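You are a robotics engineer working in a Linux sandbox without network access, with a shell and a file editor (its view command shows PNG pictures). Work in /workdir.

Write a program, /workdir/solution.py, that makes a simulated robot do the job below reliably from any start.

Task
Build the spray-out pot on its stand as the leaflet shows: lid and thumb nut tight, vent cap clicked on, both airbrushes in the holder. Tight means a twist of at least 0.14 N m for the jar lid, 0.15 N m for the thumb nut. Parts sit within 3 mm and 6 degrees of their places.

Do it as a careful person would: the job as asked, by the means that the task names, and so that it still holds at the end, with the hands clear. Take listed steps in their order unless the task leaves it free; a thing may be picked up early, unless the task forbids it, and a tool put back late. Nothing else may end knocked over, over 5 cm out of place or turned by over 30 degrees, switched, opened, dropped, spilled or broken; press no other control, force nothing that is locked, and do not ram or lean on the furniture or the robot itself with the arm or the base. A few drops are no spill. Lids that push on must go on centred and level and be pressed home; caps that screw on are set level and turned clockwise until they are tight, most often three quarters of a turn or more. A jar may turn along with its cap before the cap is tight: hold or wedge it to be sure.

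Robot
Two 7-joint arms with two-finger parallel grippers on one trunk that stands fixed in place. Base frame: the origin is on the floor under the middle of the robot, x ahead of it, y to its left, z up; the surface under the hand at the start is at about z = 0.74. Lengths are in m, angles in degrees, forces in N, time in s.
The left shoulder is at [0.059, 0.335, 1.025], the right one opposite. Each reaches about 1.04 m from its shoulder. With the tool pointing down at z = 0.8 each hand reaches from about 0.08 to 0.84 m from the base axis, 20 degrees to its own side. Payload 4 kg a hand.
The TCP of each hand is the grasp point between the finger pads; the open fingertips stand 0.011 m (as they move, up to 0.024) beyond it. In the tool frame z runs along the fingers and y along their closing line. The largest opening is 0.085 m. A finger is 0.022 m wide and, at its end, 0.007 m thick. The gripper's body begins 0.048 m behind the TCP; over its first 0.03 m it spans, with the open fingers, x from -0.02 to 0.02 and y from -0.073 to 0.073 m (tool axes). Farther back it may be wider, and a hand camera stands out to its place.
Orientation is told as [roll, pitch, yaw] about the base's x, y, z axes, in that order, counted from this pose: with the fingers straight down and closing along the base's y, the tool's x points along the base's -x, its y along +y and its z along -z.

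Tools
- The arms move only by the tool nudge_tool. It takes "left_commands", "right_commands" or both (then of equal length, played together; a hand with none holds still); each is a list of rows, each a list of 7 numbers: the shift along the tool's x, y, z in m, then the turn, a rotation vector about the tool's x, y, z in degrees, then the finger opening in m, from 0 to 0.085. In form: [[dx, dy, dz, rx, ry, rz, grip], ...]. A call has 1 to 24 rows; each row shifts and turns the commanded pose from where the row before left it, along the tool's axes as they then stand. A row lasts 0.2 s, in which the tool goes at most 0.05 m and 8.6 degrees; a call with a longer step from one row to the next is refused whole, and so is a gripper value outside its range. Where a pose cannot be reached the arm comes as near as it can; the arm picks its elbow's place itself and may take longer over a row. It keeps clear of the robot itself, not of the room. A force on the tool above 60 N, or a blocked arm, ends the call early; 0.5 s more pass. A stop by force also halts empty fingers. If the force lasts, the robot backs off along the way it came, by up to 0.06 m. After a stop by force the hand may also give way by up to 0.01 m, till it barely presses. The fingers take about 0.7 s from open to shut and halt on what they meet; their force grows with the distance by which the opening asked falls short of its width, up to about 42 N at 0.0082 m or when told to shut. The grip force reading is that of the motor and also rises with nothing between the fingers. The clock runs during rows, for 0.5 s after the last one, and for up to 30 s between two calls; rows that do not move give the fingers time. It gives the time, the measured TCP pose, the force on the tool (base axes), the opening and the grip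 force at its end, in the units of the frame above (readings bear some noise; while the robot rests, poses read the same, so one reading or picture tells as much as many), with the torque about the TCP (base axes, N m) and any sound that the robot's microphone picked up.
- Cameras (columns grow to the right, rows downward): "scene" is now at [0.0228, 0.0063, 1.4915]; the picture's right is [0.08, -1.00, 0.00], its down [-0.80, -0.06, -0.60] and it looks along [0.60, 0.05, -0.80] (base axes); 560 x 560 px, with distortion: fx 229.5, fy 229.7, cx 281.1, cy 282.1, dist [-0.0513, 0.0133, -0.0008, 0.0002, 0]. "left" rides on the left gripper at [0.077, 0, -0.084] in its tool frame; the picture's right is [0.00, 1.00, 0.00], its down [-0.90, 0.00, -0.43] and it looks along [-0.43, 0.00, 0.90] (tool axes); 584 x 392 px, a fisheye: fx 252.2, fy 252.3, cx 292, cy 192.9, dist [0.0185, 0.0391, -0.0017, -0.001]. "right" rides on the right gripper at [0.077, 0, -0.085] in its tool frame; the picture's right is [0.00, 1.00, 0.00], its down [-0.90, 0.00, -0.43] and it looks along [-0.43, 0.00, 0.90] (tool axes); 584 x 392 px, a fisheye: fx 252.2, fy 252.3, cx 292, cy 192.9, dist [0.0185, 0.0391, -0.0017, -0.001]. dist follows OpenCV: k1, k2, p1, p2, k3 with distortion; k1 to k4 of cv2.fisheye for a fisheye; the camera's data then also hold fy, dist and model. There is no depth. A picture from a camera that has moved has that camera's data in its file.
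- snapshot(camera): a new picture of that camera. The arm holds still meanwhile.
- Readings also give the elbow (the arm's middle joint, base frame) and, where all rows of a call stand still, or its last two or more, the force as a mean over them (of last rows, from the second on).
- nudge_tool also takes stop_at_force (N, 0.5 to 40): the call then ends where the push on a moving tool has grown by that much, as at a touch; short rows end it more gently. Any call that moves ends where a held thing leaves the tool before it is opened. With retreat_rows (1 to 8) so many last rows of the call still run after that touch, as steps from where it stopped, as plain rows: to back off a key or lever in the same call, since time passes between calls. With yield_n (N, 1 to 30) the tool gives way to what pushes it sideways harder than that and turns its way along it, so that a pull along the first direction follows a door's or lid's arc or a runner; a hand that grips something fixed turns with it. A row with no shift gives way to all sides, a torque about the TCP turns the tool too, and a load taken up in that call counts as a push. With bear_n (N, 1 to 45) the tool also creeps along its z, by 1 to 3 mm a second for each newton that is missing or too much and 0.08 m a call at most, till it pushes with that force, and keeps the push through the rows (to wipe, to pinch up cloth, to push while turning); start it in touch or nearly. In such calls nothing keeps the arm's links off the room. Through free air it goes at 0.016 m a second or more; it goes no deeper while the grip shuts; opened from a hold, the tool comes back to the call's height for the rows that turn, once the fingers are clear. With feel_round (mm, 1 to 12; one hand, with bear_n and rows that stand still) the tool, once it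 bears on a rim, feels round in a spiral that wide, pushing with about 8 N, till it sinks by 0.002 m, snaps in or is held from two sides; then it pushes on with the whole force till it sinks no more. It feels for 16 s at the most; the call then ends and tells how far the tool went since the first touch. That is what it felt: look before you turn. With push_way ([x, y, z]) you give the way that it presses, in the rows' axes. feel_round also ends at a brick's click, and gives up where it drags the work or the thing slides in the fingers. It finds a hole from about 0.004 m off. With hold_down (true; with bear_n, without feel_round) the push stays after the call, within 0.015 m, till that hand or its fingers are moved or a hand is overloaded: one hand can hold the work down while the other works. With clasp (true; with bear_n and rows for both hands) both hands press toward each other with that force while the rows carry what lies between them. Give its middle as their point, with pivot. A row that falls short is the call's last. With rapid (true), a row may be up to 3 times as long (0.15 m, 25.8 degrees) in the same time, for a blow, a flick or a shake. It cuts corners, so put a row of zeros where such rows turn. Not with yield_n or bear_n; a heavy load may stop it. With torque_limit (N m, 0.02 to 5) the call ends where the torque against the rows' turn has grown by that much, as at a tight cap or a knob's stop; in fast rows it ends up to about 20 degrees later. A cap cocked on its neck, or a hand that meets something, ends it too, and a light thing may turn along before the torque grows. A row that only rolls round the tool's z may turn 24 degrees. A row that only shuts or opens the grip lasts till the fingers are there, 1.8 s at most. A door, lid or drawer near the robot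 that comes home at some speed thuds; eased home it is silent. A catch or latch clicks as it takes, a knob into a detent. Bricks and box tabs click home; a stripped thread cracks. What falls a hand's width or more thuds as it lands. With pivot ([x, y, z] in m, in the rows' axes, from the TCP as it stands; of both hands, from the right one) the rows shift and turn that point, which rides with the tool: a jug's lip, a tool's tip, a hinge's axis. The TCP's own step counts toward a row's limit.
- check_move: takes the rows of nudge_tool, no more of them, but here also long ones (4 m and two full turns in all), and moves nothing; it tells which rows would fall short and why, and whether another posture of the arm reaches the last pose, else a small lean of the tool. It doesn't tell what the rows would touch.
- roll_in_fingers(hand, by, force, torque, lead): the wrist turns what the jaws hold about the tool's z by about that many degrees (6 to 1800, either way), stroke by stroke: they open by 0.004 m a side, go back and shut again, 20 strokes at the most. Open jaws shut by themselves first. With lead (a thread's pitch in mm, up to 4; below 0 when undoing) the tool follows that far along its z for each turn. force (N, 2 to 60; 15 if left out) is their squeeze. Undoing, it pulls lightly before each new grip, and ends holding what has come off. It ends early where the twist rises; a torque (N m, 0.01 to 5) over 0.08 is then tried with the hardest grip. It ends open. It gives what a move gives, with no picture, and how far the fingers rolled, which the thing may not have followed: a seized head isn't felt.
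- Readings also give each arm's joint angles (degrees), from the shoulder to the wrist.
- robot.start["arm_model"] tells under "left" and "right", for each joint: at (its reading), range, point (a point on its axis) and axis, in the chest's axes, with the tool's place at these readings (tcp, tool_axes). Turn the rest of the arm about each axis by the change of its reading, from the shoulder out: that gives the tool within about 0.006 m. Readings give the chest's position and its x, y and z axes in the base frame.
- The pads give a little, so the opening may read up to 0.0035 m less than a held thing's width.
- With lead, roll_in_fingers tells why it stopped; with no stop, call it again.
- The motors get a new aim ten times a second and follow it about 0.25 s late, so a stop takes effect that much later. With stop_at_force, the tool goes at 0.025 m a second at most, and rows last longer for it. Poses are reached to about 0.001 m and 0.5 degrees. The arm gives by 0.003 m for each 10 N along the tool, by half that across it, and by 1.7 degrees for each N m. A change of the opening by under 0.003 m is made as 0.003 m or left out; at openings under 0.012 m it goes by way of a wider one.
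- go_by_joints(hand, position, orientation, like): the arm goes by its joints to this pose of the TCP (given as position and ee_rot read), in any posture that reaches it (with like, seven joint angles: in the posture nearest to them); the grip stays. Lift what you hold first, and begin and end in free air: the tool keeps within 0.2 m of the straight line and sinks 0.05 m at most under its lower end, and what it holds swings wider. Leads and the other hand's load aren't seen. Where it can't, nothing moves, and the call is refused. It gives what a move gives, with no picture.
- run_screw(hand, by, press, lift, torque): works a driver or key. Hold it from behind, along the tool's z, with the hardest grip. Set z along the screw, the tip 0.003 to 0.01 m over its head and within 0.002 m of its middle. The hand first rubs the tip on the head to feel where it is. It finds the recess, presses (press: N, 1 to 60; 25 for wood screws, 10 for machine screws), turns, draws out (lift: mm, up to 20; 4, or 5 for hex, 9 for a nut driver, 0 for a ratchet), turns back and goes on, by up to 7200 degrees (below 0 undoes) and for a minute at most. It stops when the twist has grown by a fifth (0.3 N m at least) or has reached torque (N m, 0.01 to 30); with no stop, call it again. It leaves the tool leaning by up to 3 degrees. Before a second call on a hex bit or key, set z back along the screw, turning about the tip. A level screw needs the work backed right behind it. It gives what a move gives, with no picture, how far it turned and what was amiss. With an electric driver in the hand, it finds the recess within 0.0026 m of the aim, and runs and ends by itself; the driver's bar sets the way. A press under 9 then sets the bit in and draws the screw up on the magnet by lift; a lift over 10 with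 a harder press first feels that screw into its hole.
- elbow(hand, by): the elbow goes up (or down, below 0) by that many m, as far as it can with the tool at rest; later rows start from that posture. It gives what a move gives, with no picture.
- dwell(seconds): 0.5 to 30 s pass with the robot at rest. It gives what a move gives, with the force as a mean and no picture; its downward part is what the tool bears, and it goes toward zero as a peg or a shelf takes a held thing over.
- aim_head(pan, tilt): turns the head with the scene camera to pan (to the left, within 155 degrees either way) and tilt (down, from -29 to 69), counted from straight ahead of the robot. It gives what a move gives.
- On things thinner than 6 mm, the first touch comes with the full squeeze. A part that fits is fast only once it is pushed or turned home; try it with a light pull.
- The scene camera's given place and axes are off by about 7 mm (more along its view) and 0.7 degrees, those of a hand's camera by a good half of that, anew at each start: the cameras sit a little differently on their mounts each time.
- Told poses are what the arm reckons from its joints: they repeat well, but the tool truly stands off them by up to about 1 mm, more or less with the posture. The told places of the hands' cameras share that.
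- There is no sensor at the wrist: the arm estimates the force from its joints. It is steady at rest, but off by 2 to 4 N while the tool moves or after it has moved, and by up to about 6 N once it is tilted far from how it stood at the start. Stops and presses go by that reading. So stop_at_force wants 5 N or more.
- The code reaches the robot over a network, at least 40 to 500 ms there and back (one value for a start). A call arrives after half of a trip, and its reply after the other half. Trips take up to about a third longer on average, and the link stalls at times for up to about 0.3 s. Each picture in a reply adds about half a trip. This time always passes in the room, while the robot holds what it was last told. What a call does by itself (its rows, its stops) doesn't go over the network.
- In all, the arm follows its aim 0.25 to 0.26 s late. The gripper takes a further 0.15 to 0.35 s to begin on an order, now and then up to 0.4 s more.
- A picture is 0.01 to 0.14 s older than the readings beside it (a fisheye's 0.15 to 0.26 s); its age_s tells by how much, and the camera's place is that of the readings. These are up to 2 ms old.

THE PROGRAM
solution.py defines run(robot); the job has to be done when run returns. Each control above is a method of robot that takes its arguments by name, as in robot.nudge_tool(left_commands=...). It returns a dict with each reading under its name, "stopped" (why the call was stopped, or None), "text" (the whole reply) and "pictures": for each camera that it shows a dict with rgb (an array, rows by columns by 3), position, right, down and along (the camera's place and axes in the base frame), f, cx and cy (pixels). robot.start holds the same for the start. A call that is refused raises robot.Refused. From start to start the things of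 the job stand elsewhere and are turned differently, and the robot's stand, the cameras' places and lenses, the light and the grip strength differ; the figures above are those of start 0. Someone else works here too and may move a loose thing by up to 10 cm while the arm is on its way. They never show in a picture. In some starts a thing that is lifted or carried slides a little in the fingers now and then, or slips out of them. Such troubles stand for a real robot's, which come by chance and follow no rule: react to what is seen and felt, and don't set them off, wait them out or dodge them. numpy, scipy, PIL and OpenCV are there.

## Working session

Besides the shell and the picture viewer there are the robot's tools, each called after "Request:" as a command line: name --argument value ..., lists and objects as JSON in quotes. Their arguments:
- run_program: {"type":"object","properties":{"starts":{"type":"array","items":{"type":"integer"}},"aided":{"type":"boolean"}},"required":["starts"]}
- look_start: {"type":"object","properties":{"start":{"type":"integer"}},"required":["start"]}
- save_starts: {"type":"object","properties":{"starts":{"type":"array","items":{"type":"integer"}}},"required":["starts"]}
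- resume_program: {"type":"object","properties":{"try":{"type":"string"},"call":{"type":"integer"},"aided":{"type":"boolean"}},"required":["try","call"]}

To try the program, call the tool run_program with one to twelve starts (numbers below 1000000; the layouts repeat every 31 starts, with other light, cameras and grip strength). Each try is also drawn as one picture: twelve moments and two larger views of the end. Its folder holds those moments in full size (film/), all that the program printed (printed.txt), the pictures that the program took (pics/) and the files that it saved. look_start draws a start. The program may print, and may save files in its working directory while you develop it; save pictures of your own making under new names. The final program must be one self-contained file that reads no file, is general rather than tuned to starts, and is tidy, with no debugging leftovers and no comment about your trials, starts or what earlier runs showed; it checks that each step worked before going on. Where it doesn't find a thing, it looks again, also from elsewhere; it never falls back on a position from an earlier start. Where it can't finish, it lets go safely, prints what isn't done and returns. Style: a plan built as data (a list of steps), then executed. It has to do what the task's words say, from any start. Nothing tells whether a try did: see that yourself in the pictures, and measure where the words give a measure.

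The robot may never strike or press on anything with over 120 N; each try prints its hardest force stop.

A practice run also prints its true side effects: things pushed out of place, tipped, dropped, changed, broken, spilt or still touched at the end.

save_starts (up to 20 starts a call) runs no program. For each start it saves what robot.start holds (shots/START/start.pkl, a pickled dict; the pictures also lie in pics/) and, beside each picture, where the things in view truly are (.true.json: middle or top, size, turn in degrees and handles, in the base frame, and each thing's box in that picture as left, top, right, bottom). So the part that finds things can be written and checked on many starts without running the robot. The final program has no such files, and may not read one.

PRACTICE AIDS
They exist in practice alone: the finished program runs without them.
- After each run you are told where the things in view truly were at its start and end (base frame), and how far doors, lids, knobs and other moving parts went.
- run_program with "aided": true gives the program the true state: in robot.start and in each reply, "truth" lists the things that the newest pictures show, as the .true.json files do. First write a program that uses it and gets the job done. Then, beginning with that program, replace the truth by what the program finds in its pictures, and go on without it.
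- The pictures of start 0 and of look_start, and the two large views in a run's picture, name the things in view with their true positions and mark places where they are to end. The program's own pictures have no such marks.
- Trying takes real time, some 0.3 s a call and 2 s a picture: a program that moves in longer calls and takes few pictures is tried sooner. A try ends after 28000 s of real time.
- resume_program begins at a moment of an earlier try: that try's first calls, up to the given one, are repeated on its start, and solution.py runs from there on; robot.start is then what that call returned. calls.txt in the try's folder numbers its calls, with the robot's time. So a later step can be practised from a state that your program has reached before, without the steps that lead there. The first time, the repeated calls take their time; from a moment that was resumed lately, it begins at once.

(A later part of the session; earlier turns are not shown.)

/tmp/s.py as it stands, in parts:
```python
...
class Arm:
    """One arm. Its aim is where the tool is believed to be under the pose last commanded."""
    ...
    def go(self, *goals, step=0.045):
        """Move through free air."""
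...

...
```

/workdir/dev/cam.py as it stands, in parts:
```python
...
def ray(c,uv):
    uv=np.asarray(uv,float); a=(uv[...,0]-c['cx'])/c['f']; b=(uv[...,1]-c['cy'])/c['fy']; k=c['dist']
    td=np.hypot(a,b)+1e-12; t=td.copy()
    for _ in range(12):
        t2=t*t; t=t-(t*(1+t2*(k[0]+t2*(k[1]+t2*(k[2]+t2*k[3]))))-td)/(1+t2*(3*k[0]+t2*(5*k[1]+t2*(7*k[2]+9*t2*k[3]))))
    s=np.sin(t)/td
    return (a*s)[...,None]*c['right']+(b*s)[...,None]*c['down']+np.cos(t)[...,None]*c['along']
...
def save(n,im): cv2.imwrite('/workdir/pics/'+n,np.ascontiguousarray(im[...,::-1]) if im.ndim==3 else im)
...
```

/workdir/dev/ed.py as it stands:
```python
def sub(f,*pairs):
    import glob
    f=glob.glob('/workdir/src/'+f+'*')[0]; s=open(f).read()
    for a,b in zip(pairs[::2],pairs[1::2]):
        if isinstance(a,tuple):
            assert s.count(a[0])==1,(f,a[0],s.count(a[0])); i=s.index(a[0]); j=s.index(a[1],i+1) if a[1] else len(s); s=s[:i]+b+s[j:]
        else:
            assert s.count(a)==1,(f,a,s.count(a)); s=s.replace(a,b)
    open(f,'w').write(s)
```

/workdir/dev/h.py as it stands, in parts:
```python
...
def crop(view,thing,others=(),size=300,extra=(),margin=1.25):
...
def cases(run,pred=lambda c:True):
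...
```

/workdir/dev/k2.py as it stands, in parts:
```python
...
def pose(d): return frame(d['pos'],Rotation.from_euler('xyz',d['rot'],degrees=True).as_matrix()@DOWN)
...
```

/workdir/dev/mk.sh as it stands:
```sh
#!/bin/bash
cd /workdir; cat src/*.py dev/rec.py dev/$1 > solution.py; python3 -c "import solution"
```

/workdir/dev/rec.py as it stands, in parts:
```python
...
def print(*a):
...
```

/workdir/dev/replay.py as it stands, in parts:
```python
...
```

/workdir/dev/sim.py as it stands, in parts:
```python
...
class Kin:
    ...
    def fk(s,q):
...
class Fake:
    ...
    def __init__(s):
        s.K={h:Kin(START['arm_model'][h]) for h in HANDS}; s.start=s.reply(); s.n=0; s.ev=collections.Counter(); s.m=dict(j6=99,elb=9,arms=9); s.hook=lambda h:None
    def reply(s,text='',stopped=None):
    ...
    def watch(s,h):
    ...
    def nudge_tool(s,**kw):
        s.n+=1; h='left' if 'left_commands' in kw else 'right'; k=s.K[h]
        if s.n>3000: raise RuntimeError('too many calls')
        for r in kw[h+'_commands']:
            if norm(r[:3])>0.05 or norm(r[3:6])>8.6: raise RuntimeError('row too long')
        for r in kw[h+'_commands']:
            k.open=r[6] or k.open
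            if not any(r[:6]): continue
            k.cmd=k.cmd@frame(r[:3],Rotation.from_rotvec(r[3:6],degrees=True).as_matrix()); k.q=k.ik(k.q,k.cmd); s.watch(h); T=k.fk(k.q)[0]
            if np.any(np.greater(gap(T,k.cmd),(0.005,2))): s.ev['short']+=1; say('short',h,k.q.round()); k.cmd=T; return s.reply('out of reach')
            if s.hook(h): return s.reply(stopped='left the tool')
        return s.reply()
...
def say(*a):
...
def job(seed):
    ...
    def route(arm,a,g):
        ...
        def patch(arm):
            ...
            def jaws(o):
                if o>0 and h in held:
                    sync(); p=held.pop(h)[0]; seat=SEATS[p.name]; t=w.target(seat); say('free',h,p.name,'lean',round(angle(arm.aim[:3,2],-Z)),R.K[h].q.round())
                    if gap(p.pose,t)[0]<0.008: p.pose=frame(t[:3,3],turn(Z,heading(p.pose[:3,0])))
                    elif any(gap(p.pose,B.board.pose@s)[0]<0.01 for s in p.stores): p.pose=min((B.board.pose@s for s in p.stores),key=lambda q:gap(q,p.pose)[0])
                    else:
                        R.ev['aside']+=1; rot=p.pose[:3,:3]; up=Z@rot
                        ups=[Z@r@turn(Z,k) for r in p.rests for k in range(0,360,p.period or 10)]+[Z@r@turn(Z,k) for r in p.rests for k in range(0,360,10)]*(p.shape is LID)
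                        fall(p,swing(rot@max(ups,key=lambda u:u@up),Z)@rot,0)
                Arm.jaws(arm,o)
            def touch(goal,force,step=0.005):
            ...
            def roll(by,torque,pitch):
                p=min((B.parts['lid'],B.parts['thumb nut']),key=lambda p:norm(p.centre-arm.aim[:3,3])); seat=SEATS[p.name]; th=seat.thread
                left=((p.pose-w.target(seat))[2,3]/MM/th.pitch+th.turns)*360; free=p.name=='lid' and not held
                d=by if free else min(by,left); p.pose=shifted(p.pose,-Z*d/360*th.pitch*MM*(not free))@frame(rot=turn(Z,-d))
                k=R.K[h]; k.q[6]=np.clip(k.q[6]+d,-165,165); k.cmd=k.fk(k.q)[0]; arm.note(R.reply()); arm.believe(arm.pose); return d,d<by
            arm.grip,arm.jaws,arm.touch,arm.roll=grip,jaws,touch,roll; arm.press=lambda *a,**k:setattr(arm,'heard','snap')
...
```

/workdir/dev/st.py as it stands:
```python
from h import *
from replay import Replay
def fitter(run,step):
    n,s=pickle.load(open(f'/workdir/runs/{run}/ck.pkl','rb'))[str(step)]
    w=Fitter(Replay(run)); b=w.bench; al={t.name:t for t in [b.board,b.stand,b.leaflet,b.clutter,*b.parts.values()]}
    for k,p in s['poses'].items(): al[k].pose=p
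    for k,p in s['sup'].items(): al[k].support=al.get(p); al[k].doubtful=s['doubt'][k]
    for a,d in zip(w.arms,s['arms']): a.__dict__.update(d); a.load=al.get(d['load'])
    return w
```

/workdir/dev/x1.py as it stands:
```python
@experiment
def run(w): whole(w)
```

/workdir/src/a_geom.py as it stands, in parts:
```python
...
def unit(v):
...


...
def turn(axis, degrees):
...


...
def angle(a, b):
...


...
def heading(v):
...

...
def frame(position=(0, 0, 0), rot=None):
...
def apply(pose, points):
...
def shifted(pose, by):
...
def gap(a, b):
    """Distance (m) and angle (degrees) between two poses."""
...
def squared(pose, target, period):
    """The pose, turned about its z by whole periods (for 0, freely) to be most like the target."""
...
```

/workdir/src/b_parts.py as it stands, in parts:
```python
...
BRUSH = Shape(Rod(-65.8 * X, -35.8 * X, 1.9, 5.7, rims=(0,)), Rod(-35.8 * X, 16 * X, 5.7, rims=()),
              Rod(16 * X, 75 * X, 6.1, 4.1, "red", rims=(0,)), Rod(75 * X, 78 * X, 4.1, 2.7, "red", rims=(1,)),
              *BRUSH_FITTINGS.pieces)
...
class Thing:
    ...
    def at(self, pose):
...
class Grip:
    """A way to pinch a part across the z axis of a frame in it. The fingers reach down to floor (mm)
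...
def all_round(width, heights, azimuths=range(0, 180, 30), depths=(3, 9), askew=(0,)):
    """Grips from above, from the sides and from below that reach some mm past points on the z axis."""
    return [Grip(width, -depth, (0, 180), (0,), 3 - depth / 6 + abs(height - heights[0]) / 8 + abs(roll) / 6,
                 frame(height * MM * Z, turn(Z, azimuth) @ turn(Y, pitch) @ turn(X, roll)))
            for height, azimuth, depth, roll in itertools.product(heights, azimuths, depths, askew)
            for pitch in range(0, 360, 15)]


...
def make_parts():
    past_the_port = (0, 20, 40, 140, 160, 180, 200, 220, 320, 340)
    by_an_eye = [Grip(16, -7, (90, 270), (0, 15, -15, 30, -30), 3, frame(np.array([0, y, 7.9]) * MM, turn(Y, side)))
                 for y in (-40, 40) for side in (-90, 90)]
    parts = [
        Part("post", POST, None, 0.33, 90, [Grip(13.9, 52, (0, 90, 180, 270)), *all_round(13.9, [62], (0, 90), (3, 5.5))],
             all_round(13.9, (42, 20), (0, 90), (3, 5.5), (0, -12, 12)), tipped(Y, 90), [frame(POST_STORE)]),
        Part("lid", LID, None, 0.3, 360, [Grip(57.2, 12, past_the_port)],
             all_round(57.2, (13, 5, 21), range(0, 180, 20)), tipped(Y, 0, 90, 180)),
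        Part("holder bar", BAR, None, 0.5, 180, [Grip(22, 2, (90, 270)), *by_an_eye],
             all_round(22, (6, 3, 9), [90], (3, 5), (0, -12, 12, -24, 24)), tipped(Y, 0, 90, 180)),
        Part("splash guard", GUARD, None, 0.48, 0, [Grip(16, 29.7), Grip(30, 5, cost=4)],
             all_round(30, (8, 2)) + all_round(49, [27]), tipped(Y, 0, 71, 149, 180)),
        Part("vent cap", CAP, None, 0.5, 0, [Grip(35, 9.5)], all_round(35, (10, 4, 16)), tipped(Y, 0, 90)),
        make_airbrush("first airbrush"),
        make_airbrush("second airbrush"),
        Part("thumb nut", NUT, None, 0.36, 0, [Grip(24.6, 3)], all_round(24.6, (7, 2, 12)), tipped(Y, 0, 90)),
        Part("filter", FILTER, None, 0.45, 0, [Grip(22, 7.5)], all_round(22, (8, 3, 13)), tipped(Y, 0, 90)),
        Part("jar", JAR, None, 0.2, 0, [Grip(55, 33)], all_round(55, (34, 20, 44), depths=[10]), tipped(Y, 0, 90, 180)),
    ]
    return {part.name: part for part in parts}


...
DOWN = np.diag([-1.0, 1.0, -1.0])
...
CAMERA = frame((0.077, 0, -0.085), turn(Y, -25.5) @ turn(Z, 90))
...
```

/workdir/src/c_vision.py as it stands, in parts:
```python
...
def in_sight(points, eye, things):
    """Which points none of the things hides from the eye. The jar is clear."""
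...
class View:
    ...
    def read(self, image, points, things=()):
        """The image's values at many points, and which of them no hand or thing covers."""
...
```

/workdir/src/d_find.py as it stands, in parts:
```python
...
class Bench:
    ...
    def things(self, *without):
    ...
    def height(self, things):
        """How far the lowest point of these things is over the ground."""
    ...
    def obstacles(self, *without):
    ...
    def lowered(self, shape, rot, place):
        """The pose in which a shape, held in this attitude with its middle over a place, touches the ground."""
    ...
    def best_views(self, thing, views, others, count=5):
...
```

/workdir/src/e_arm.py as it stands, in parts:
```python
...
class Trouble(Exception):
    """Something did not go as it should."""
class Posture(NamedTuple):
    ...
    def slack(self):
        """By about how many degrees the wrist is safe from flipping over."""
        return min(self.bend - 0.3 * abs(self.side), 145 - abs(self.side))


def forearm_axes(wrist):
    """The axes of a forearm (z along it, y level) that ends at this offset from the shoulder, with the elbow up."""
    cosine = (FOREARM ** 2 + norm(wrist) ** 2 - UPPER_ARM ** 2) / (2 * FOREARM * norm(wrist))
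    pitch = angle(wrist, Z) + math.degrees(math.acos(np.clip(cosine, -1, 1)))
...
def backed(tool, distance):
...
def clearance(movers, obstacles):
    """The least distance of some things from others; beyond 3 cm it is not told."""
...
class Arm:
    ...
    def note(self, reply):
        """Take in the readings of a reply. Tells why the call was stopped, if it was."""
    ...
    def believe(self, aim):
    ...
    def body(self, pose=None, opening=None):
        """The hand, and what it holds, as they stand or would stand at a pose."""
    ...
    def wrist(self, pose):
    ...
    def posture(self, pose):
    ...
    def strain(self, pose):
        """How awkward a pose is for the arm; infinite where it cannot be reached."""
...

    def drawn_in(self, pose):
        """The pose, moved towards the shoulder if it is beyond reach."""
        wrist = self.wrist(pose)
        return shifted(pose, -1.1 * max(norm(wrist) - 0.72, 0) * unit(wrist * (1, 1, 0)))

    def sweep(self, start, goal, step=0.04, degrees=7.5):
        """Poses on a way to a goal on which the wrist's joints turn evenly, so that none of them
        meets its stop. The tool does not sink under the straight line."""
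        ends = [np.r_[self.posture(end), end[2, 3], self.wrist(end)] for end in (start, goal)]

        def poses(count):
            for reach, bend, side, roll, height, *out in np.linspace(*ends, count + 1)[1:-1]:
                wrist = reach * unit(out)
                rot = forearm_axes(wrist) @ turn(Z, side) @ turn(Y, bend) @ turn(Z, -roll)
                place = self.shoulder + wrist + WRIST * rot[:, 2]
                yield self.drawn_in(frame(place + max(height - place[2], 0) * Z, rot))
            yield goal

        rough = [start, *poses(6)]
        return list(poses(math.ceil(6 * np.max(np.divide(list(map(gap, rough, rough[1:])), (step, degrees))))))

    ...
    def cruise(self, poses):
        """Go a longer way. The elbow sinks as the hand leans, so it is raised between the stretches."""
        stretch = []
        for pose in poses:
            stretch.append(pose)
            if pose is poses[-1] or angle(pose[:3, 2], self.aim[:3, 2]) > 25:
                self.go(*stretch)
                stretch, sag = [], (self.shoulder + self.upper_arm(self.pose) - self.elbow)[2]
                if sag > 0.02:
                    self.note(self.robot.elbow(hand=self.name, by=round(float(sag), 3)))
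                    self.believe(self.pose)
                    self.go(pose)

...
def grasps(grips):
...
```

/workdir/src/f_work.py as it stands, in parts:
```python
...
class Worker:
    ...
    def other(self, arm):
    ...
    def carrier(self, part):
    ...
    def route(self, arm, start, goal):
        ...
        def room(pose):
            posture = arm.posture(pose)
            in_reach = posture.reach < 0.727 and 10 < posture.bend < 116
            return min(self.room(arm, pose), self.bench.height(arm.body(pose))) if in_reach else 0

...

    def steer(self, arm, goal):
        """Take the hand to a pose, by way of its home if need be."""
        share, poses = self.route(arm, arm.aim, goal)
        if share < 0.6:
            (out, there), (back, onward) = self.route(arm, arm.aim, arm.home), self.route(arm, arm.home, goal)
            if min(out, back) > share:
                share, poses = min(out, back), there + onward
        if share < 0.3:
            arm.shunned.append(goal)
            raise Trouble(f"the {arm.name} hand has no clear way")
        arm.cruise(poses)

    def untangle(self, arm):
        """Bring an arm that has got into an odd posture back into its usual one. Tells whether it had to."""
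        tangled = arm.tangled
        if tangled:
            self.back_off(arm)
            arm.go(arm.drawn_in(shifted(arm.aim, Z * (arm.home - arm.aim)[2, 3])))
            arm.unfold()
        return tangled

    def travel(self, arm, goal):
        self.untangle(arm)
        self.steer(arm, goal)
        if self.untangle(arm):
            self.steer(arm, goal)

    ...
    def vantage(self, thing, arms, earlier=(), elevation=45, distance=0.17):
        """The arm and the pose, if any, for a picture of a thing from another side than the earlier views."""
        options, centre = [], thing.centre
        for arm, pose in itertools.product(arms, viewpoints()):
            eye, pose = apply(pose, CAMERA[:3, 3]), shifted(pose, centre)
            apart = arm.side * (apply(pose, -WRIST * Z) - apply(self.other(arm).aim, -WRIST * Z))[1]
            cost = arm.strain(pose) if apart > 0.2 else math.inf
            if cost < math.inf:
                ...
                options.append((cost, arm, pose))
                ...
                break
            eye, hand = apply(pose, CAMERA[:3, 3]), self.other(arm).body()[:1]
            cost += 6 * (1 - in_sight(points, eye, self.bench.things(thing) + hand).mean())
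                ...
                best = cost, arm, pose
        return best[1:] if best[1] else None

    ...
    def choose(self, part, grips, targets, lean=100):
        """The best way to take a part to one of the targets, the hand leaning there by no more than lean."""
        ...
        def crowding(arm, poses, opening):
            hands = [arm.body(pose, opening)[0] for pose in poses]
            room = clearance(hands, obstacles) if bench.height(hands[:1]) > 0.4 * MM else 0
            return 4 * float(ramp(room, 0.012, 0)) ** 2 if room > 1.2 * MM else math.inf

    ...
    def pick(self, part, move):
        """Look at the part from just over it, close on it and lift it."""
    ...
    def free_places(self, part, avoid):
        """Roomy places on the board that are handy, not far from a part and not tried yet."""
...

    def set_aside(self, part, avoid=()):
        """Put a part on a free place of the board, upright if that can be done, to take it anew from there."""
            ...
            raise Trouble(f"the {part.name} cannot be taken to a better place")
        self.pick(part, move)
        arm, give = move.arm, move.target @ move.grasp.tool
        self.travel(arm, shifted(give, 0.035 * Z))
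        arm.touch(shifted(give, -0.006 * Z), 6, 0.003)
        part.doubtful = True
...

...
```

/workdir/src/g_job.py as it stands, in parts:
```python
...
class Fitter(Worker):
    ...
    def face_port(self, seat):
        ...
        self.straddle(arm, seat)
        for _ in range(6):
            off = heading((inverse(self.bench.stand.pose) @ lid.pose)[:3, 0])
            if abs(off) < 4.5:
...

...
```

```bash
cd /workdir; cat > /tmp/e.py <<'E'
exec(open('/workdir/dev/ed.py').read())
sub('e',('    def drawn_in','    def sweep'),'''    def drawn_in(self, pose):
        """The pose, moved towards the shoulder if it is beyond reach."""
        inward = -unit(self.wrist(pose) * (1, 1, 0))
        nearer = (shifted(pose, distance * inward) for distance in np.arange(0, 0.15, 0.004))
        return next((near for near in nearer if self.posture(near).possible), pose)

''',
'''        return min(self.bend - 0.3 * abs(self.side), 145 - abs(self.side))
''','''        return min(self.bend - 0.3 * abs(self.side), 145 - abs(self.side))

    @property
    def possible(self):
        return self.reach < 0.722 and self.bend < 112
''')
sub('f','''            in_reach = posture.reach < 0.727 and 10 < posture.bend < 116
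''','''            in_reach = posture.possible and posture.bend > 10
''',
('    def steer','    def untangle'),'''    def steer(self, arm, goal):
        """Take the hand to a pose. If need be, the other hand makes room, or the way leads past home."""
        (share, poses), other = self.route(arm, arm.aim, goal), self.other(arm)
        if share < 0.6 and not other.load:
            room, away = self.route(other, other.aim, other.home)
            if room > max(share, 0.3):
                other.cruise(away)
                share, poses = self.route(arm, arm.aim, goal)
        if share < 0.6:
            (out, there), (back, onward) = self.route(arm, arm.aim, arm.home), self.route(arm, arm.home, goal)
            if min(out, back) > share:
                share, poses = min(out, back), there + onward
        if share < 0.3:
            arm.shunned.append(goal)
            raise Trouble(f"the {arm.name} hand has no clear way")
        arm.cruise(poses)

''',
('    def set_aside','        self.pick(part, move)'),'''    def resting_poses(self, part, avoid):
        """Sets of poses in which a part could be put down, the best first. For one that is held
        awkwardly, the last sets are just over the board, or have the hand upright."""
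        bench, places = self.bench, self.free_places(part, avoid)
        yield [bench.board.pose @ store for store in part.stores]
        for lift in (0, 0.004, 0.008) if self.carrier(part) else (0,):
            for rest, place in itertools.product(part.rests, places):
                spin = 360 if abs(rest[2, 2]) > 0.99 or part.shape is BRUSH else part.period % 360 or 60
                attitudes = [turn(Z, a) @ rest @ turn(Z, b) for a in range(0, 360, 30) for b in range(0, 360, spin)]
                yield [shifted(bench.lowered(part.shape, rot, place), lift * Z)
                       for rot in attitudes if abs(rot[0, 2]) < 0.55 or lift]
        for place, lift in itertools.product(places * bool(self.carrier(part)), (0, 0.01, 0.02)):
            attitudes = [turn(Z, yaw) @ DOWN @ self.carrier(part).hold[:3, :3] for yaw in range(0, 360, 30)]
            yield [shifted(bench.lowered(part.shape, rot, place), lift * Z) for rot in attitudes]

    def set_aside(self, part, avoid=()):
        """Put a part on a free place of the board, upright if that can be done, to take it anew from there."""
        bench = self.bench
        for targets in self.resting_poses(part, avoid) if len(self.used_places) < 12 else []:
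            targets = [t for t in targets if clearance([part.at(t)], bench.things(part, bench.board)) > 0.005]
            move = self.choose(part, part.grips + part.rough_grips, targets) if targets else None
            if move:
                break
        else:
            raise Trouble(f"the {part.name} cannot be taken to a better place")
''',
'arm.touch(shifted(give, -0.006 * Z), 6, 0.003)','arm.touch(shifted(give, -(bench.height(arm.body(give)) * (part.stores == ()) + 0.006) * Z), 6, 0.003)')
sub('f',"arm.touch(shifted(give, -(bench.height(arm.body(give)) * (part.stores == ()) + 0.006) * Z), 6, 0.003)","arm.touch(shifted(give, -(bench.height(arm.body(give)) + 0.006) * Z), 6, 0.003)",
"room = clearance(hands, obstacles) if bench.height(hands[:1])","room = clearance(hands, obstacles) if bench.height(hands[:1])")
E
python3 /tmp/e.py; cd dev; python3 - <<'E'
s=open('sim.py').read()
s=s.replace("k=R.K[h]; k.q[6]=np.clip(k.q[6]+d,-165,165); k.cmd=k.fk(k.q)[0]; arm.note(R.reply()); arm.believe(arm.pose); return d,d<by",
"r=arm.posture(arm.aim).roll; e=r-np.clip(r-d,25,335); arm.go(*[arm.aim@frame(rot=turn(Z,e*i/4)) for i in range(1,5)]); return d,d<by")
open('sim.py','w').write(s)
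E
time python3 sim.py 0 31 2>&1 | cut -c1-300 | tail -32
```

```text
0 ok 504 {unfold: 1, elbow: 8, short: 1} {j6: 29.99, elb: 1.12, arms: 0.18} [1x the left arm was stopped: it fell short] 14s
1 ok 502 {unfold: 1, short: 1, elbow: 2} {j6: 38.78, elb: 0.95, arms: 0.19} [1x the left arm was stopped: it fell short] 16s
5 ok 493 {elbow: 5, short: 2} {j6: 23.65, elb: 1.04, arms: 0.16} [1x the right hand has no clear way] 17s
6 ok 537 {elbow: 5, aside: 1} {j6: 34.97, elb: 1.13, arms: 0.17} [1x the left hand has no clear way] 24s
7 ok 541 {unfold: 1, elbow: 4, short: 1} {j6: 29.23, elb: 0.78, arms: 0.17} [1x the right arm was stopped: it fell short] 24s
8 FAIL 465 {elbow: 5, short: 1} {j6: 39.93, elb: 0.99, arms: 0.15} [1x the right arm was stopped: it fell short, 7x the first airbrush cannot be taken to a better place, 8x the first airbrush cannot be taken to a better place] 36s
11 FAIL 332 {unfold: 1, elbow: 3} {j6: 22.38, elb: 1.12, arms: 0.19} [8x the holder bar cannot be taken to a better place] 52s
13 ok 510 {elbow: 7} {j6: 29.29, elb: 1.13, arms: 0.16} [1x the right hand has no clear way] 18s
multiprocessing.pool.RemoteTraceback: 
"""
Traceback (most recent call last):
  File "/workdir/dev/sim.py", line 86, in job
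    rng=np.random.default_rng(seed); B=layout(seed,rng); R=Fake(); w=Fitter(R); b=w.bench; held={}; notes=[]; t0=time.process_time()
                                       ~~~~~~^^^^^^^^^^
  File "/workdir/dev/sim.py", line 70, in layout
    B=Bench(); c=get('pot stand')[0]['centre'] if get('pot stand') else np.array(get('pot board')[0]['centre'])-(.045,0,0); B.board.pose=B.stand.pose=B.clutter.pose=frame((c[0],c[1],0.746))
                                                                                 ~~~~~~~~~~~~~~~~^^^
IndexError: list index out of range
"""

The above exception was the direct cause of the following exception:

Traceback (most recent call last):
  File "/workdir/dev/sim.py", line 159, in <module>
    for r in (map if V else Pool(2).imap)(job,range(int(A[0]),int(A[1]))):
             ~~~~~~~~~~~~~~~~~~~~~~~~~~~~^^^^^^^^^^^^^^^^^^^^^^^^^^^^^^^^
IndexError: list index out of range
real	3m0.005s
user	5m56.833s
sys	0m0.480s
```

```bash
cd /workdir/dev; python3 - <<'E'
s=open('sim.py').read()
s=s.replace("np.array(get('pot board')[0]['centre'])-(.045,0,0);","np.array(get('square post')[0]['centre'])-(.145,-.25,0);")
s=s.replace("say('short',h,k.q.round());","say('short',h,k.q.round(),np.round(k.cmd[:3,3],2),np.round(k.cmd[:3,2],2),np.round(Arm(s,h).posture(k.cmd),2),'elbow',k.fk(k.q)[2][3].round(2));")
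open('sim.py','w').write(s)
E
for s in 0 1 7 8; do echo $s; done | xargs -P2 -I{} sh -c 'python3 sim.py {} $(({}+1)) -v 2>&1 | uniq | cut -c1-230 | grep -B2 -A1 -e ^short | head -5 > /tmp/o{}';  for s in 5 6 13; do echo $s; done | xargs -P2 -I{} sh -c 'python3 sim.py {} $(({}+1)) -v 2>&1 | uniq | cut -c1-230 | grep -B5 -e "clear way" | head -6 > /tmp/o{}'; tail /tmp/o{0,1,7,8,5,6,13}
```

```text
==> /tmp/o0 <==
STEP hang the splash guard into the jar
grip left splash guard lean 30 [ -5.  76.   6.  27. -37.  67.   9.]
short left [  24.   59.    7.  133. -175.   92.  175.] [0.6  0.07 0.88] [ 0.9  -0.39 -0.17] [  0.31  91.54 174.03   1.22] elbow [0.39 0.19 1.24]
PRINT hang the splash guard into the jar: the left arm was stopped: it fell short

==> /tmp/o1 <==
free left splash guard lean 0 [ 12.  45. -21.  80.  17.  59. 174.]
STEP set the lid on the jar
short left [  -6.  101. -133.   89.  102.  117.  175.] [0.53 0.16 0.86] [-0.01  0.   -1.  ] [  0.53  54.93  -0.27 305.63] elbow [0.47 0.39 0.95]
PRINT set the lid on the jar: the left arm was stopped: it fell short

==> /tmp/o7 <==
STEP set the first airbrush into the holder
grip right first airbrush lean 4 [ 56.  43.  28. 108. -27.  34. -64.]
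short right [   8.  126.  -95.  119. -138.  117.   23.] [ 0.54 -0.04  0.89] [ 1. -0.  0.] [   0.37   93.35 -120.56   84.35] elbow [ 0.4  -0.3   0.78]
PRINT set the first airbrush into the holder: the right arm was stopped: it fell short

==> /tmp/o8 <==
STEP set the first airbrush into the holder
grip right first airbrush lean 9 [ 33.  51.  27.  88. -28.  57.   2.]
short right [ 51.  94.  35.   2.  41. 117. -10.] [ 0.63 -0.04  0.9 ] [ 0.35 -0.92 -0.17] [  0.74 119.12 -75.63 170.22] elbow [ 0.33 -0.01  0.99]
PRINT set the first airbrush into the holder: the right arm was stopped: it fell short

==> /tmp/o5 <==
free left splash guard lean 65 [  62.   83.   12.   25.   44.  106. -118.]
STEP set the lid on the jar
  route right 0.0 [ 0.59 -0.15  0.86] z[-0.28  0.7  -0.66] [  0.62  82.87  43.87 283.81] -> [ 0.45 -0.5   1.03] z[ 0.  0. -1.] [  0.53  73.79   0.   312.88] min [  0.53  73.79   0.   285.89] max [  0.61  82.51  40.17 312.88]
  route left 0.0 [ 0.53 -0.06  0.87] z[ 0.45  0.78 -0.42] [  0.72 110.92  54.5  300.31] -> [0.45 0.5  1.03] z[ 0.  0. -1.] [ 0.53 73.79  0.   47.12] min [ 0.53 73.79  0.   47.12] max [  0.71 109.95  53.07 293.64]
  route right 0.0 [ 0.59 -0.15  0.86] z[-0.28  0.7  -0.66] [  0.62  82.87  43.87 283.81] -> [ 0.45 -0.5   1.03] z[ 0.  0. -1.] [  0.53  73.79   0.   312.88] min [  0.53  73.79   0.   285.89] max [  0.61  82.51  40.17 312.88]
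PRINT set the lid on the jar: the right hand has no clear way

==> /tmp/o6 <==
free left first airbrush lean 12 [34. 42. -7. 76. 16. 54. 42.]
STEP set the second airbrush into the holder
  route left 0.0 [ 0.55 -0.02  0.95] z[ 0.21 -0.   -0.98] [  0.6   60.66   8.76 133.36] -> [0.45 0.5  1.03] z[ 0.  0. -1.] [ 0.53 73.79  0.   47.12] min [ 0.53 61.48  0.   47.12] max [  0.59  73.79   8.21 127.97]
  route right 0.0 [ 0.51 -0.07  0.96] z[ 0.19  0.74 -0.64] [  0.42  49.12  73.3  216.99] -> [ 0.45 -0.5   1.03] z[ 0.  0. -1.] [  0.53  73.79   0.   312.88] min [  0.42  50.3    0.   221.56] max [  0.53  73.79  69.81 312.88]
  route left 0.0 [ 0.55 -0.02  0.95] z[ 0.21 -0.   -0.98] [  0.6   60.66   8.76 133.36] -> [0.45 0.5  1.03] z[ 0.  0. -1.] [ 0.53 73.79  0.   47.12] min [ 0.53 61.48  0.   47.12] max [  0.59  73.79   8.21 127.97]
PRINT set the second airbrush into the holder: the left hand has no clear way

==> /tmp/o13 <==
grip left vent cap lean 0 [ 13.  62. -12.  55.  12.  64. 100.]
free left vent cap lean 0 [ 23.  55. -18.  53.  15.  74. 112.]
STEP set the post into its socket
  route right 0.0 [ 0.61 -0.1   0.88] z[-0.    0.78 -0.63] [  0.56  64.56  59.38 306.98] -> [ 0.76 -0.3   0.9 ] z[ 0.  0. -1.] [  0.72  92.26   0.   267.13] min [  0.57  66.89   0.   267.13] max [  0.72  92.26  54.42 303.62]
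  route right 0.0 [ 0.45 -0.5   1.03] z[ 0.  0. -1.] [  0.53  73.79   0.   312.88] -> [ 0.76 -0.3   0.9 ] z[ 0.  0. -1.] [  0.72  92.26   0.   267.13] min [  0.54  75.21  -0.   267.13] max [  0.72  92.26   0.   309.36]
PRINT set the post into its socket: the right hand has no clear way
```

```bash
cd /workdir; cat > /tmp/e.py <<'E'
exec(open('/workdir/dev/ed.py').read())
sub('e','145 - abs(self.side))','130 - abs(self.side))',
'if pose is poses[-1] or angle(pose[:3, 2], self.aim[:3, 2]) > 25:','if pose is poses[-1] or angle(pose[:3, 2], self.aim[:3, 2]) > 25 or gap(pose, self.aim)[1] > 80:',
'The elbow sinks as the hand leans,','The elbow sinks as the hand turns,','if sag > 0.02:','if sag > 0.015:')
sub('f','in_reach = posture.possible and posture.bend > 10','in_reach = posture.possible and posture.slack > 0 and 7 < posture.roll < 353',
'''        self.untangle(arm)
        self.steer(arm, goal)
''','''        goal = arm.drawn_in(goal)
        self.untangle(arm)
        self.steer(arm, goal)
''',
('''            eye, hand = apply(pose, CAMERA[:3, 3]), self.other(arm)''','''        return best[1:]'''),
'''            eye, other = apply(pose, CAMERA[:3, 3]), self.other(arm)
            cost += 6 * (1 - in_sight(points, eye, self.bench.things(thing) + other.body()[:1]).mean())
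            if cost < best[0] and self.room(arm, pose) > 0.025 and self.bench.height(arm.body(pose)) > 0.045:
                at_work = [other.body(shifted(backed(other.aim, back), lift * Z))[0]
                           for back in (0, 0.06) for lift in (-0.03, 0.03)]
                if clearance(arm.body(pose), at_work) > 0.02:
                    best = cost, arm, pose
''')
E
python3 /tmp/e.py; cd dev; time python3 sim.py 0 31 2>&1 | cut -c1-300 | tail -32
```

```text
0 ok 515 {unfold: 1, elbow: 10, short: 1} {j6: 29.95, elb: 1.12, arms: 0.19} [1x the left arm was stopped: it fell short] 13s
1 ok 517 {unfold: 1, short: 1, elbow: 4} {j6: 26.78, elb: 0.95, arms: 0.19} [1x the left arm was stopped: it fell short] 16s
6 ok 549 {elbow: 6, aside: 1} {j6: 33.92, elb: 1.11, arms: 0.17} [1x the left hand has no clear way] 23s
7 FAIL 481 {elbow: 4, short: 1} {j6: 29.23, elb: 0.78, arms: 0.17} [1x the right arm was stopped: it fell short, 7x the first airbrush cannot be taken to a better place, 8x the first airbrush cannot be taken to a better place] 36s
8 FAIL 468 {elbow: 5, short: 1} {j6: 36.06, elb: 0.78, arms: 0.18} [1x the first airbrush does not go home, 7x the first airbrush cannot be taken to a better place, 8x the first airbrush cannot be taken to a better place] 36s
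11 FAIL 345 {unfold: 1, elbow: 6} {j6: 27.0, elb: 1.13, arms: 0.19} [8x the holder bar cannot be taken to a better place] 53s
16 ok 504 {elbow: 12, short: 1} {j6: 34.6, elb: 1.09, arms: 0.18} [1x the left arm was stopped: it fell short] 13s
17 ok 552 {unfold: 1, elbow: 7, short: 2} {j6: 33.22, elb: 0.77, arms: 0.17} [] 19s
18 FAIL 476 {elbow: 9, short: 1} {j6: 34.26, elb: 0.93, arms: 0.17} [1x the right arm was stopped: it fell short, 7x the first airbrush cannot be taken to a better place, 8x the first airbrush cannot be taken to a better place] 31s
19 FAIL 478 {elbow: 2, short: 5} {j6: 34.1, elb: 0.78, arms: 0.18} [1x the right arm was stopped: it fell short, 7x the right hand has no clear way, 8x the right hand has no clear way] 68s
22 FAIL 488 {aside: 1, elbow: 4, short: 1} {j6: 21.29, elb: 0.92, arms: 0.2} [1x the right arm was stopped: it fell short, 7x the first airbrush cannot be taken to a better place, 8x the first airbrush cannot be taken to a better place] 32s
26 FAIL 465 {elbow: 4, short: 1} {j6: 21.98, elb: 0.78, arms: 0.2} [1x the right arm was stopped: it fell short, 7x the first airbrush cannot be taken to a better place, 8x the first airbrush cannot be taken to a better place] 30s
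27 FAIL 483 {unfold: 1, elbow: 3, short: 14, aside: 1} {j6: 37.08, elb: 0.92, arms: 0.16} [8x the right arm was stopped: it fell short, 6x the right arm was stopped: it fell short] 18s
ok 23/31 calls 498 {'unfold': 5, 'elbow': 165, 'short': 29, 'aside': 4} cpu 22
real	5m52.091s
user	11m29.120s
sys	0m1.209s
```

```bash
cd /workdir/dev; python3 - <<'E'
s=open('sim.py').read()
s=s.replace("s.ev['short']+=1; say(","s.ev['short']+=1; [say('    ',*x) for x in s.hist[-24::2]]; say(")
s=s.replace("s.watch(h); T=k.fk(k.q)[0]\n","s.watch(h); T=k.fk(k.q)[0]\n            if V: s.hist.append((s.n,k.q.round().astype(int),np.round(k.cmd[:3,3],2),np.round(k.cmd[:3,2],2),np.round(np.multiply(Arm(s,h).posture(k.cmd),(1000,1,1,1))).astype(int)))\n")
s=s.replace("s.n=0; s.ev","s.n=0; s.hist=[]; s.ev")
open('sim.py','w').write(s)
E
for s in 0 1 7 ; do echo $s; done | xargs -P2 -I{} sh -c 'python3 sim.py {} $(({}+1)) -v 2>&1 | uniq | cut -c1-130 | grep -B12 -e ^short | head -13 > /tmp/o{}'; cat /tmp/o{0,1,7}
```

```text
     87 [-20  19   3  89  -5  73 134] [ 0.47 -0.47  1.02] [ 0.01  0.07 -1.  ] [531  73   4 313]
     87 [-18  23   0  88 -12  72 132] [ 0.5  -0.41  1.  ] [ 0.02  0.2  -0.98] [536  72  12 312]
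     87 [-16  28  -3  87 -18  70 130] [ 0.53 -0.34  0.98] [ 0.01  0.32 -0.95] [539  70  20 311]
     87 [-14  33  -6  86 -24  68 128] [ 0.55 -0.28  0.95] [-0.    0.44 -0.9 ] [543  69  27 310]
     88 [-12  38  -9  85 -30  65 126] [ 0.57 -0.22  0.93] [-0.02  0.54 -0.84] [546  67  35 309]
     88 [-10  43 -11  84 -36  61 124] [ 0.58 -0.17  0.91] [-0.02  0.62 -0.78] [549  65  43 309]
     88 [ -8  48 -14  84 -41  58 122] [ 0.6  -0.12  0.89] [-0.02  0.69 -0.72] [552  63  51 308]
     88 [ -6  53 -16  83 -47  54 121] [ 0.61 -0.07  0.87] [-0.01  0.75 -0.66] [555  61  59 308]
     91 [-16  64 -17  91 -79  67 152] [0.61 0.08 0.88] [ 0.14 -0.97 -0.17] [518  79 -89  26]
     91 [ -17   62  -20  110 -105   60  175] [0.61 0.07 0.88] [ 0.42 -0.89 -0.17] [ 430   76 -111   11]
     91 [  13   59   11  125 -138   88  175] [0.6  0.07 0.88] [ 0.65 -0.74 -0.17] [ 357   82 -138  358]
     91 [  26   60    8  132 -169   93  175] [0.6  0.07 0.88] [ 0.84 -0.52 -0.17] [ 317   91 -169  358]
short left [  24.   59.    7.  133. -175.   92.  175.] [0.6  0.07 0.88] [ 0.9  -0.39 -0.17] [  0.31  91.54 174.03   1.22] elbow [0
     90 [ 12  43 -22  78  16  62 175] [0.56 0.11 0.88] [ 0.  0. -1.] [575  61   0 354]
     95 [  5  55  -7  67 -38  74  96] [ 0.59 -0.05  0.88] [-0.26  0.64 -0.72] [617  76  44 278]
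     95 [  2  50  -6  70 -34  75 101] [ 0.58 -0.1   0.9 ] [-0.22  0.58 -0.78] [607  76  38 283]
     95 [  0  45  -4  73 -29  75 106] [ 0.58 -0.16  0.92] [-0.19  0.51 -0.84] [596  76  32 287]
     95 [ -3  39  -2  76 -25  76 112] [ 0.57 -0.21  0.94] [-0.14  0.43 -0.89] [584  76  26 292]
     95 [ -7  34   0  79 -20  76 117] [ 0.55 -0.28  0.96] [-0.09  0.35 -0.93] [572  76  20 297]
     96 [-10  29   1  82 -15  75 123] [ 0.53 -0.34  0.98] [-0.05  0.26 -0.97] [559  75  15 301]
     96 [-13  24   4  85 -10  75 128] [ 0.51 -0.41  1.  ] [-0.02  0.16 -0.99] [547  74   9 306]
     96 [-17  19   6  88  -5  74 133] [ 0.47 -0.47  1.02] [-0.    0.05 -1.  ] [534  74   3 311]
     98 [  4  45 -34  79  26  64 175] [0.56 0.12 0.88] [-0.  0. -1.] [568  60   0 346]
     98 [ -9  54 -61  82  48  72 175] [0.55 0.13 0.87] [-0.01  0.   -1.  ] [554  58   0 330]
     98 [-15  76 -96  85  76  97 175] [0.54 0.15 0.87] [-0.01  0.   -1.  ] [541  56   0 314]
short left [  -6.  101. -133.   89.  102.  117.  175.] [0.53 0.16 0.86] [-0.01  0.   -1.  ] [  0.53  54.93  -0.27 305.63] elbow [0
     446 [-34  23 -23  99 -21  63  88] [0.48 0.31 0.98] [ 0.07 -0.45 -0.89] [480  66 -30  84]
     447 [-32  24 -23 102 -27  60  80] [0.49 0.28 0.97] [ 0.09 -0.53 -0.84] [466  64 -37  92]
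     447 [-30  26 -22 105 -34  56  72] [0.49 0.25 0.96] [ 0.1 -0.6 -0.8] [453  61 -43 100]
     447 [-29  28 -22 107 -41  53  64] [0.5  0.22 0.95] [ 0.12 -0.65 -0.75] [442  60 -50 108]
     447 [-27  30 -22 110 -47  50  56] [0.5  0.19 0.94] [ 0.14 -0.69 -0.71] [430  58 -57 116]
     447 [-25  32 -22 112 -54  47  49] [0.51 0.17 0.93] [ 0.16 -0.72 -0.67] [419  56 -64 124]
     447 [-23  34 -22 114 -61  44  42] [0.51 0.15 0.92] [ 0.19 -0.74 -0.64] [407  54 -70 132]
     450 [  16   64   10  102 -120   91 -106] [0.59 0.04 0.9 ] [0.28 0.96 0.  ] [471  84 116  77]
     450 [  18   63    4  118 -139   94  -92] [0.58 0.03 0.9 ] [0.54 0.84 0.  ] [390  91 138  91]
     450 [  23   65   -4  129 -163  102  -83] [0.57 0.01 0.9 ] [0.76 0.65 0.  ] [336 102 165  93]
     450 [   9   79  -41  131 -175  112  -48] [ 0.56 -0.01  0.9 ] [0.91 0.42 0.  ] [ 320  106 -162   85]
     450 [   4  123  -87  126 -142  116   19] [ 0.55 -0.03  0.9 ] [0.99 0.14 0.  ] [ 344   98 -133   82]
short right [   8.  126.  -95.  119. -138.  117.   23.] [ 0.54 -0.04  0.89] [ 1. -0.  0.] [   0.37   93.35 -120.56   84.35] elbow 
```

```bash
cd /workdir/dev; python3 - <<'E'
s=open('sim.py').read()
s=s.replace("p.pose=frame(t[:3,3],turn(Z,heading(p.pose[:3,0])))\n","p.pose=squared(frame(t[:3,3],turn(Z,heading(p.pose[:3,0]))),t,p.period)\n")
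open('sim.py','w').write(s)
E
time python3 sim.py 0 31 2>&1 | cut -c1-300 | tail -32
```

```text
11 FAIL 346 {elbow: 9} {j6: 27.02, elb: 1.13, arms: 0.21} [8x the holder bar cannot be taken to a better place] 45s
ok 30/31 calls 502 {'elbow': 169, 'aside': 3} cpu 15
real	4m8.366s
user	8m3.707s
sys	0m0.354s
```

```bash
cd /workdir/dev; cat > d1.py <<'E'
from st import *
import collections
w=fitter('025_start11','9'); b=w.bench; p=b.parts['holder bar']; print(p.pose.round(3), p.centre, 'h',b.height([p]),'leaf',b.leaflet.pose[:3,3],'board',b.board.pose[:3,3],clearance([p],[b.leaflet]))
R=[]
for arm in w.arms:
  for g in grasps(p.grips+p.rough_grips):
    take=p.pose@g.tool
    if take[2,2]>-0.3: continue
    st=max(arm.strain(take),arm.strain(backed(take,.05)))
    if st==math.inf: continue
    hands=[arm.body(backed(take,k),g.width+.012)[0] for k in (0,.025,.05)]
    obs=min((clearance(hands,[o]),o.name) for o in b.obstacles(p))
    R.append((arm.name,round(st,1),np.round(take[:3,2],2),round(g.width*1e3),round(clearance(arm.body(take,g.width+.003)[:1],[p])*1e3,1),round(b.height(hands[:1])*1e3,1),round(obs[0]*1e3,1),obs[1]))
for r in sorted(R,key=lambda r:-min(r[4]+1.5,r[5]+.8,r[6]))[:14]: print(*r)
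for c,bb,pp,V in cases('025_start11',lambda c:c['part']=='holder bar' and c['kind']=='find'):
    V=bb.best_views(pp,V,bb.things(pp),4); C.save('bar11',np.hstack([crop(v,pp,bb.things(),280,margin=1.8) for v in V])); break
E
python3 d1.py; grep -n "def save" -A3 cam.py
```

```text
[[-0.93  -0.024  0.367  0.751]
 [ 0.028 -1.     0.005  0.02 ]
 [ 0.367  0.015  0.93   0.745]
 [ 0.     0.     0.     1.   ]] [0.7538 0.0201 0.7524] h 0.0003794390450847507 leaf [0.787  0.0001 0.7435] board [ 0.5633 -0.0006  0.7459] 0.02116442037510645
left 0 [ 0.08 -0.47 -0.88] 22 -0.7 0.5 7.8 leaflet
left 0 [ 0.08 -0.47 -0.88] 22 -0.7 0.5 7.8 leaflet
right 0.2 [ 0.1   0.44 -0.89] 22 -0.7 0.7 8.8 leaflet
right 0.2 [ 0.1   0.44 -0.89] 22 -0.7 0.7 8.8 leaflet
left 0.9 [ 0.05 -0.25 -0.97] 22 -0.7 -0.9 8.6 leaflet
left 0.9 [ 0.05 -0.25 -0.97] 22 -0.7 -0.9 8.6 leaflet
right 0.2 [ 0.1   0.44 -0.89] 22 -1.6 -1.1 7.8 leaflet
right 0.2 [ 0.1   0.44 -0.89] 22 -1.6 -1.1 7.8 leaflet
left 0 [ 0.08 -0.47 -0.88] 22 -1.6 -1.2 6.8 leaflet
left 0 [ 0.08 -0.47 -0.88] 22 -1.6 -1.2 6.8 leaflet
right 0 [ 0.16  0.63 -0.76] 22 -2.1 -0.2 7.7 leaflet
right 0 [ 0.16  0.63 -0.76] 22 -2.1 -0.2 7.7 leaflet
left 0 [ 0.13 -0.66 -0.74] 22 -2.4 -0.2 6.4 leaflet
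left 0 [ 0.13 -0.66 -0.74] 22 -2.4 -0.2 6.4 leaflet
34:def save(n,im): cv2.imwrite('/workdir/pics/'+n,np.ascontiguousarray(im[...,::-1]) if im.ndim==3 else im)
35-def grid(ims,cols):
36-    h=max(i.shape[0] for i in ims); w=max(i.shape[1] for i in ims); rows=-(-len(ims)//cols)
37-    G=np.zeros((rows*h,cols*w,3),np.uint8)Traceback (most recent call last):
  File "/workdir/dev/d1.py", line 16, in <module>
    V=bb.best_views(pp,V,bb.things(pp),4); C.save('bar11',np.hstack([crop(v,pp,bb.things(),280,margin=1.8) for v in V])); break
                                           ~~~~~~^^^^^^^^^^^^^^^^^^^^^^^^^^^^^^^^^^^^^^^^^^^^^^^^^^^^^^^^^^^^^^^^^^^^^^^
  File "/workdir/dev/cam.py", line 34, in save
    def save(n,im): cv2.imwrite('/workdir/pics/'+n,np.ascontiguousarray(im[...,::-1]) if im.ndim==3 else im)
                    ~~~~~~~~~~~^^^^^^^^^^^^^^^^^^^^^^^^^^^^^^^^^^^^^^^^^^^^^^^^^^^^^^^^^^^^^^^^^^^^^^^^^^^^^
cv2.error: OpenCV(4.12.0) /io/opencv/modules/imgcodecs/src/loadsave.cpp:1051: error: (-2:Unspecified error) could not find a writer for the specified extension in function 'imwrite_'
```

```bash
cd /workdir; cat > /tmp/e.py <<'E'
exec(open('/workdir/dev/ed.py').read())
sub('b','''    return [Grip(width, -depth, (0, 180), (0,), 3 - depth / 6 + abs(height - heights[0]) / 8 + abs(roll) / 6,
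''','''    return [Grip(width + abs(roll) / 7, -depth, (0, 180), (0,),
                 3 - depth / 6 + abs(height - heights[0]) / 8 + abs(roll) / 6,
''','(0, -12, 12, -24, 24)','range(-24, 25, 8)')
sub('g','for _ in range(6):\n            off','for _ in range(12):\n            off')
E
python3 /tmp/e.py; cd dev; python3 sim.py 11 12 -a;  (timeout 3000 python3 sim.py 31 93 0.15 0.3 > /tmp/sim1.txt 2>&1 &) ; bash mk.sh x1.py
```

```text
11 FAIL 346 {elbow: 9} {j6: 27.02, elb: 1.13, arms: 0.21} [8x the holder bar cannot be taken to a better place] 59s
ok 0/1 calls 346 {'elbow': 9} cpu 59
```

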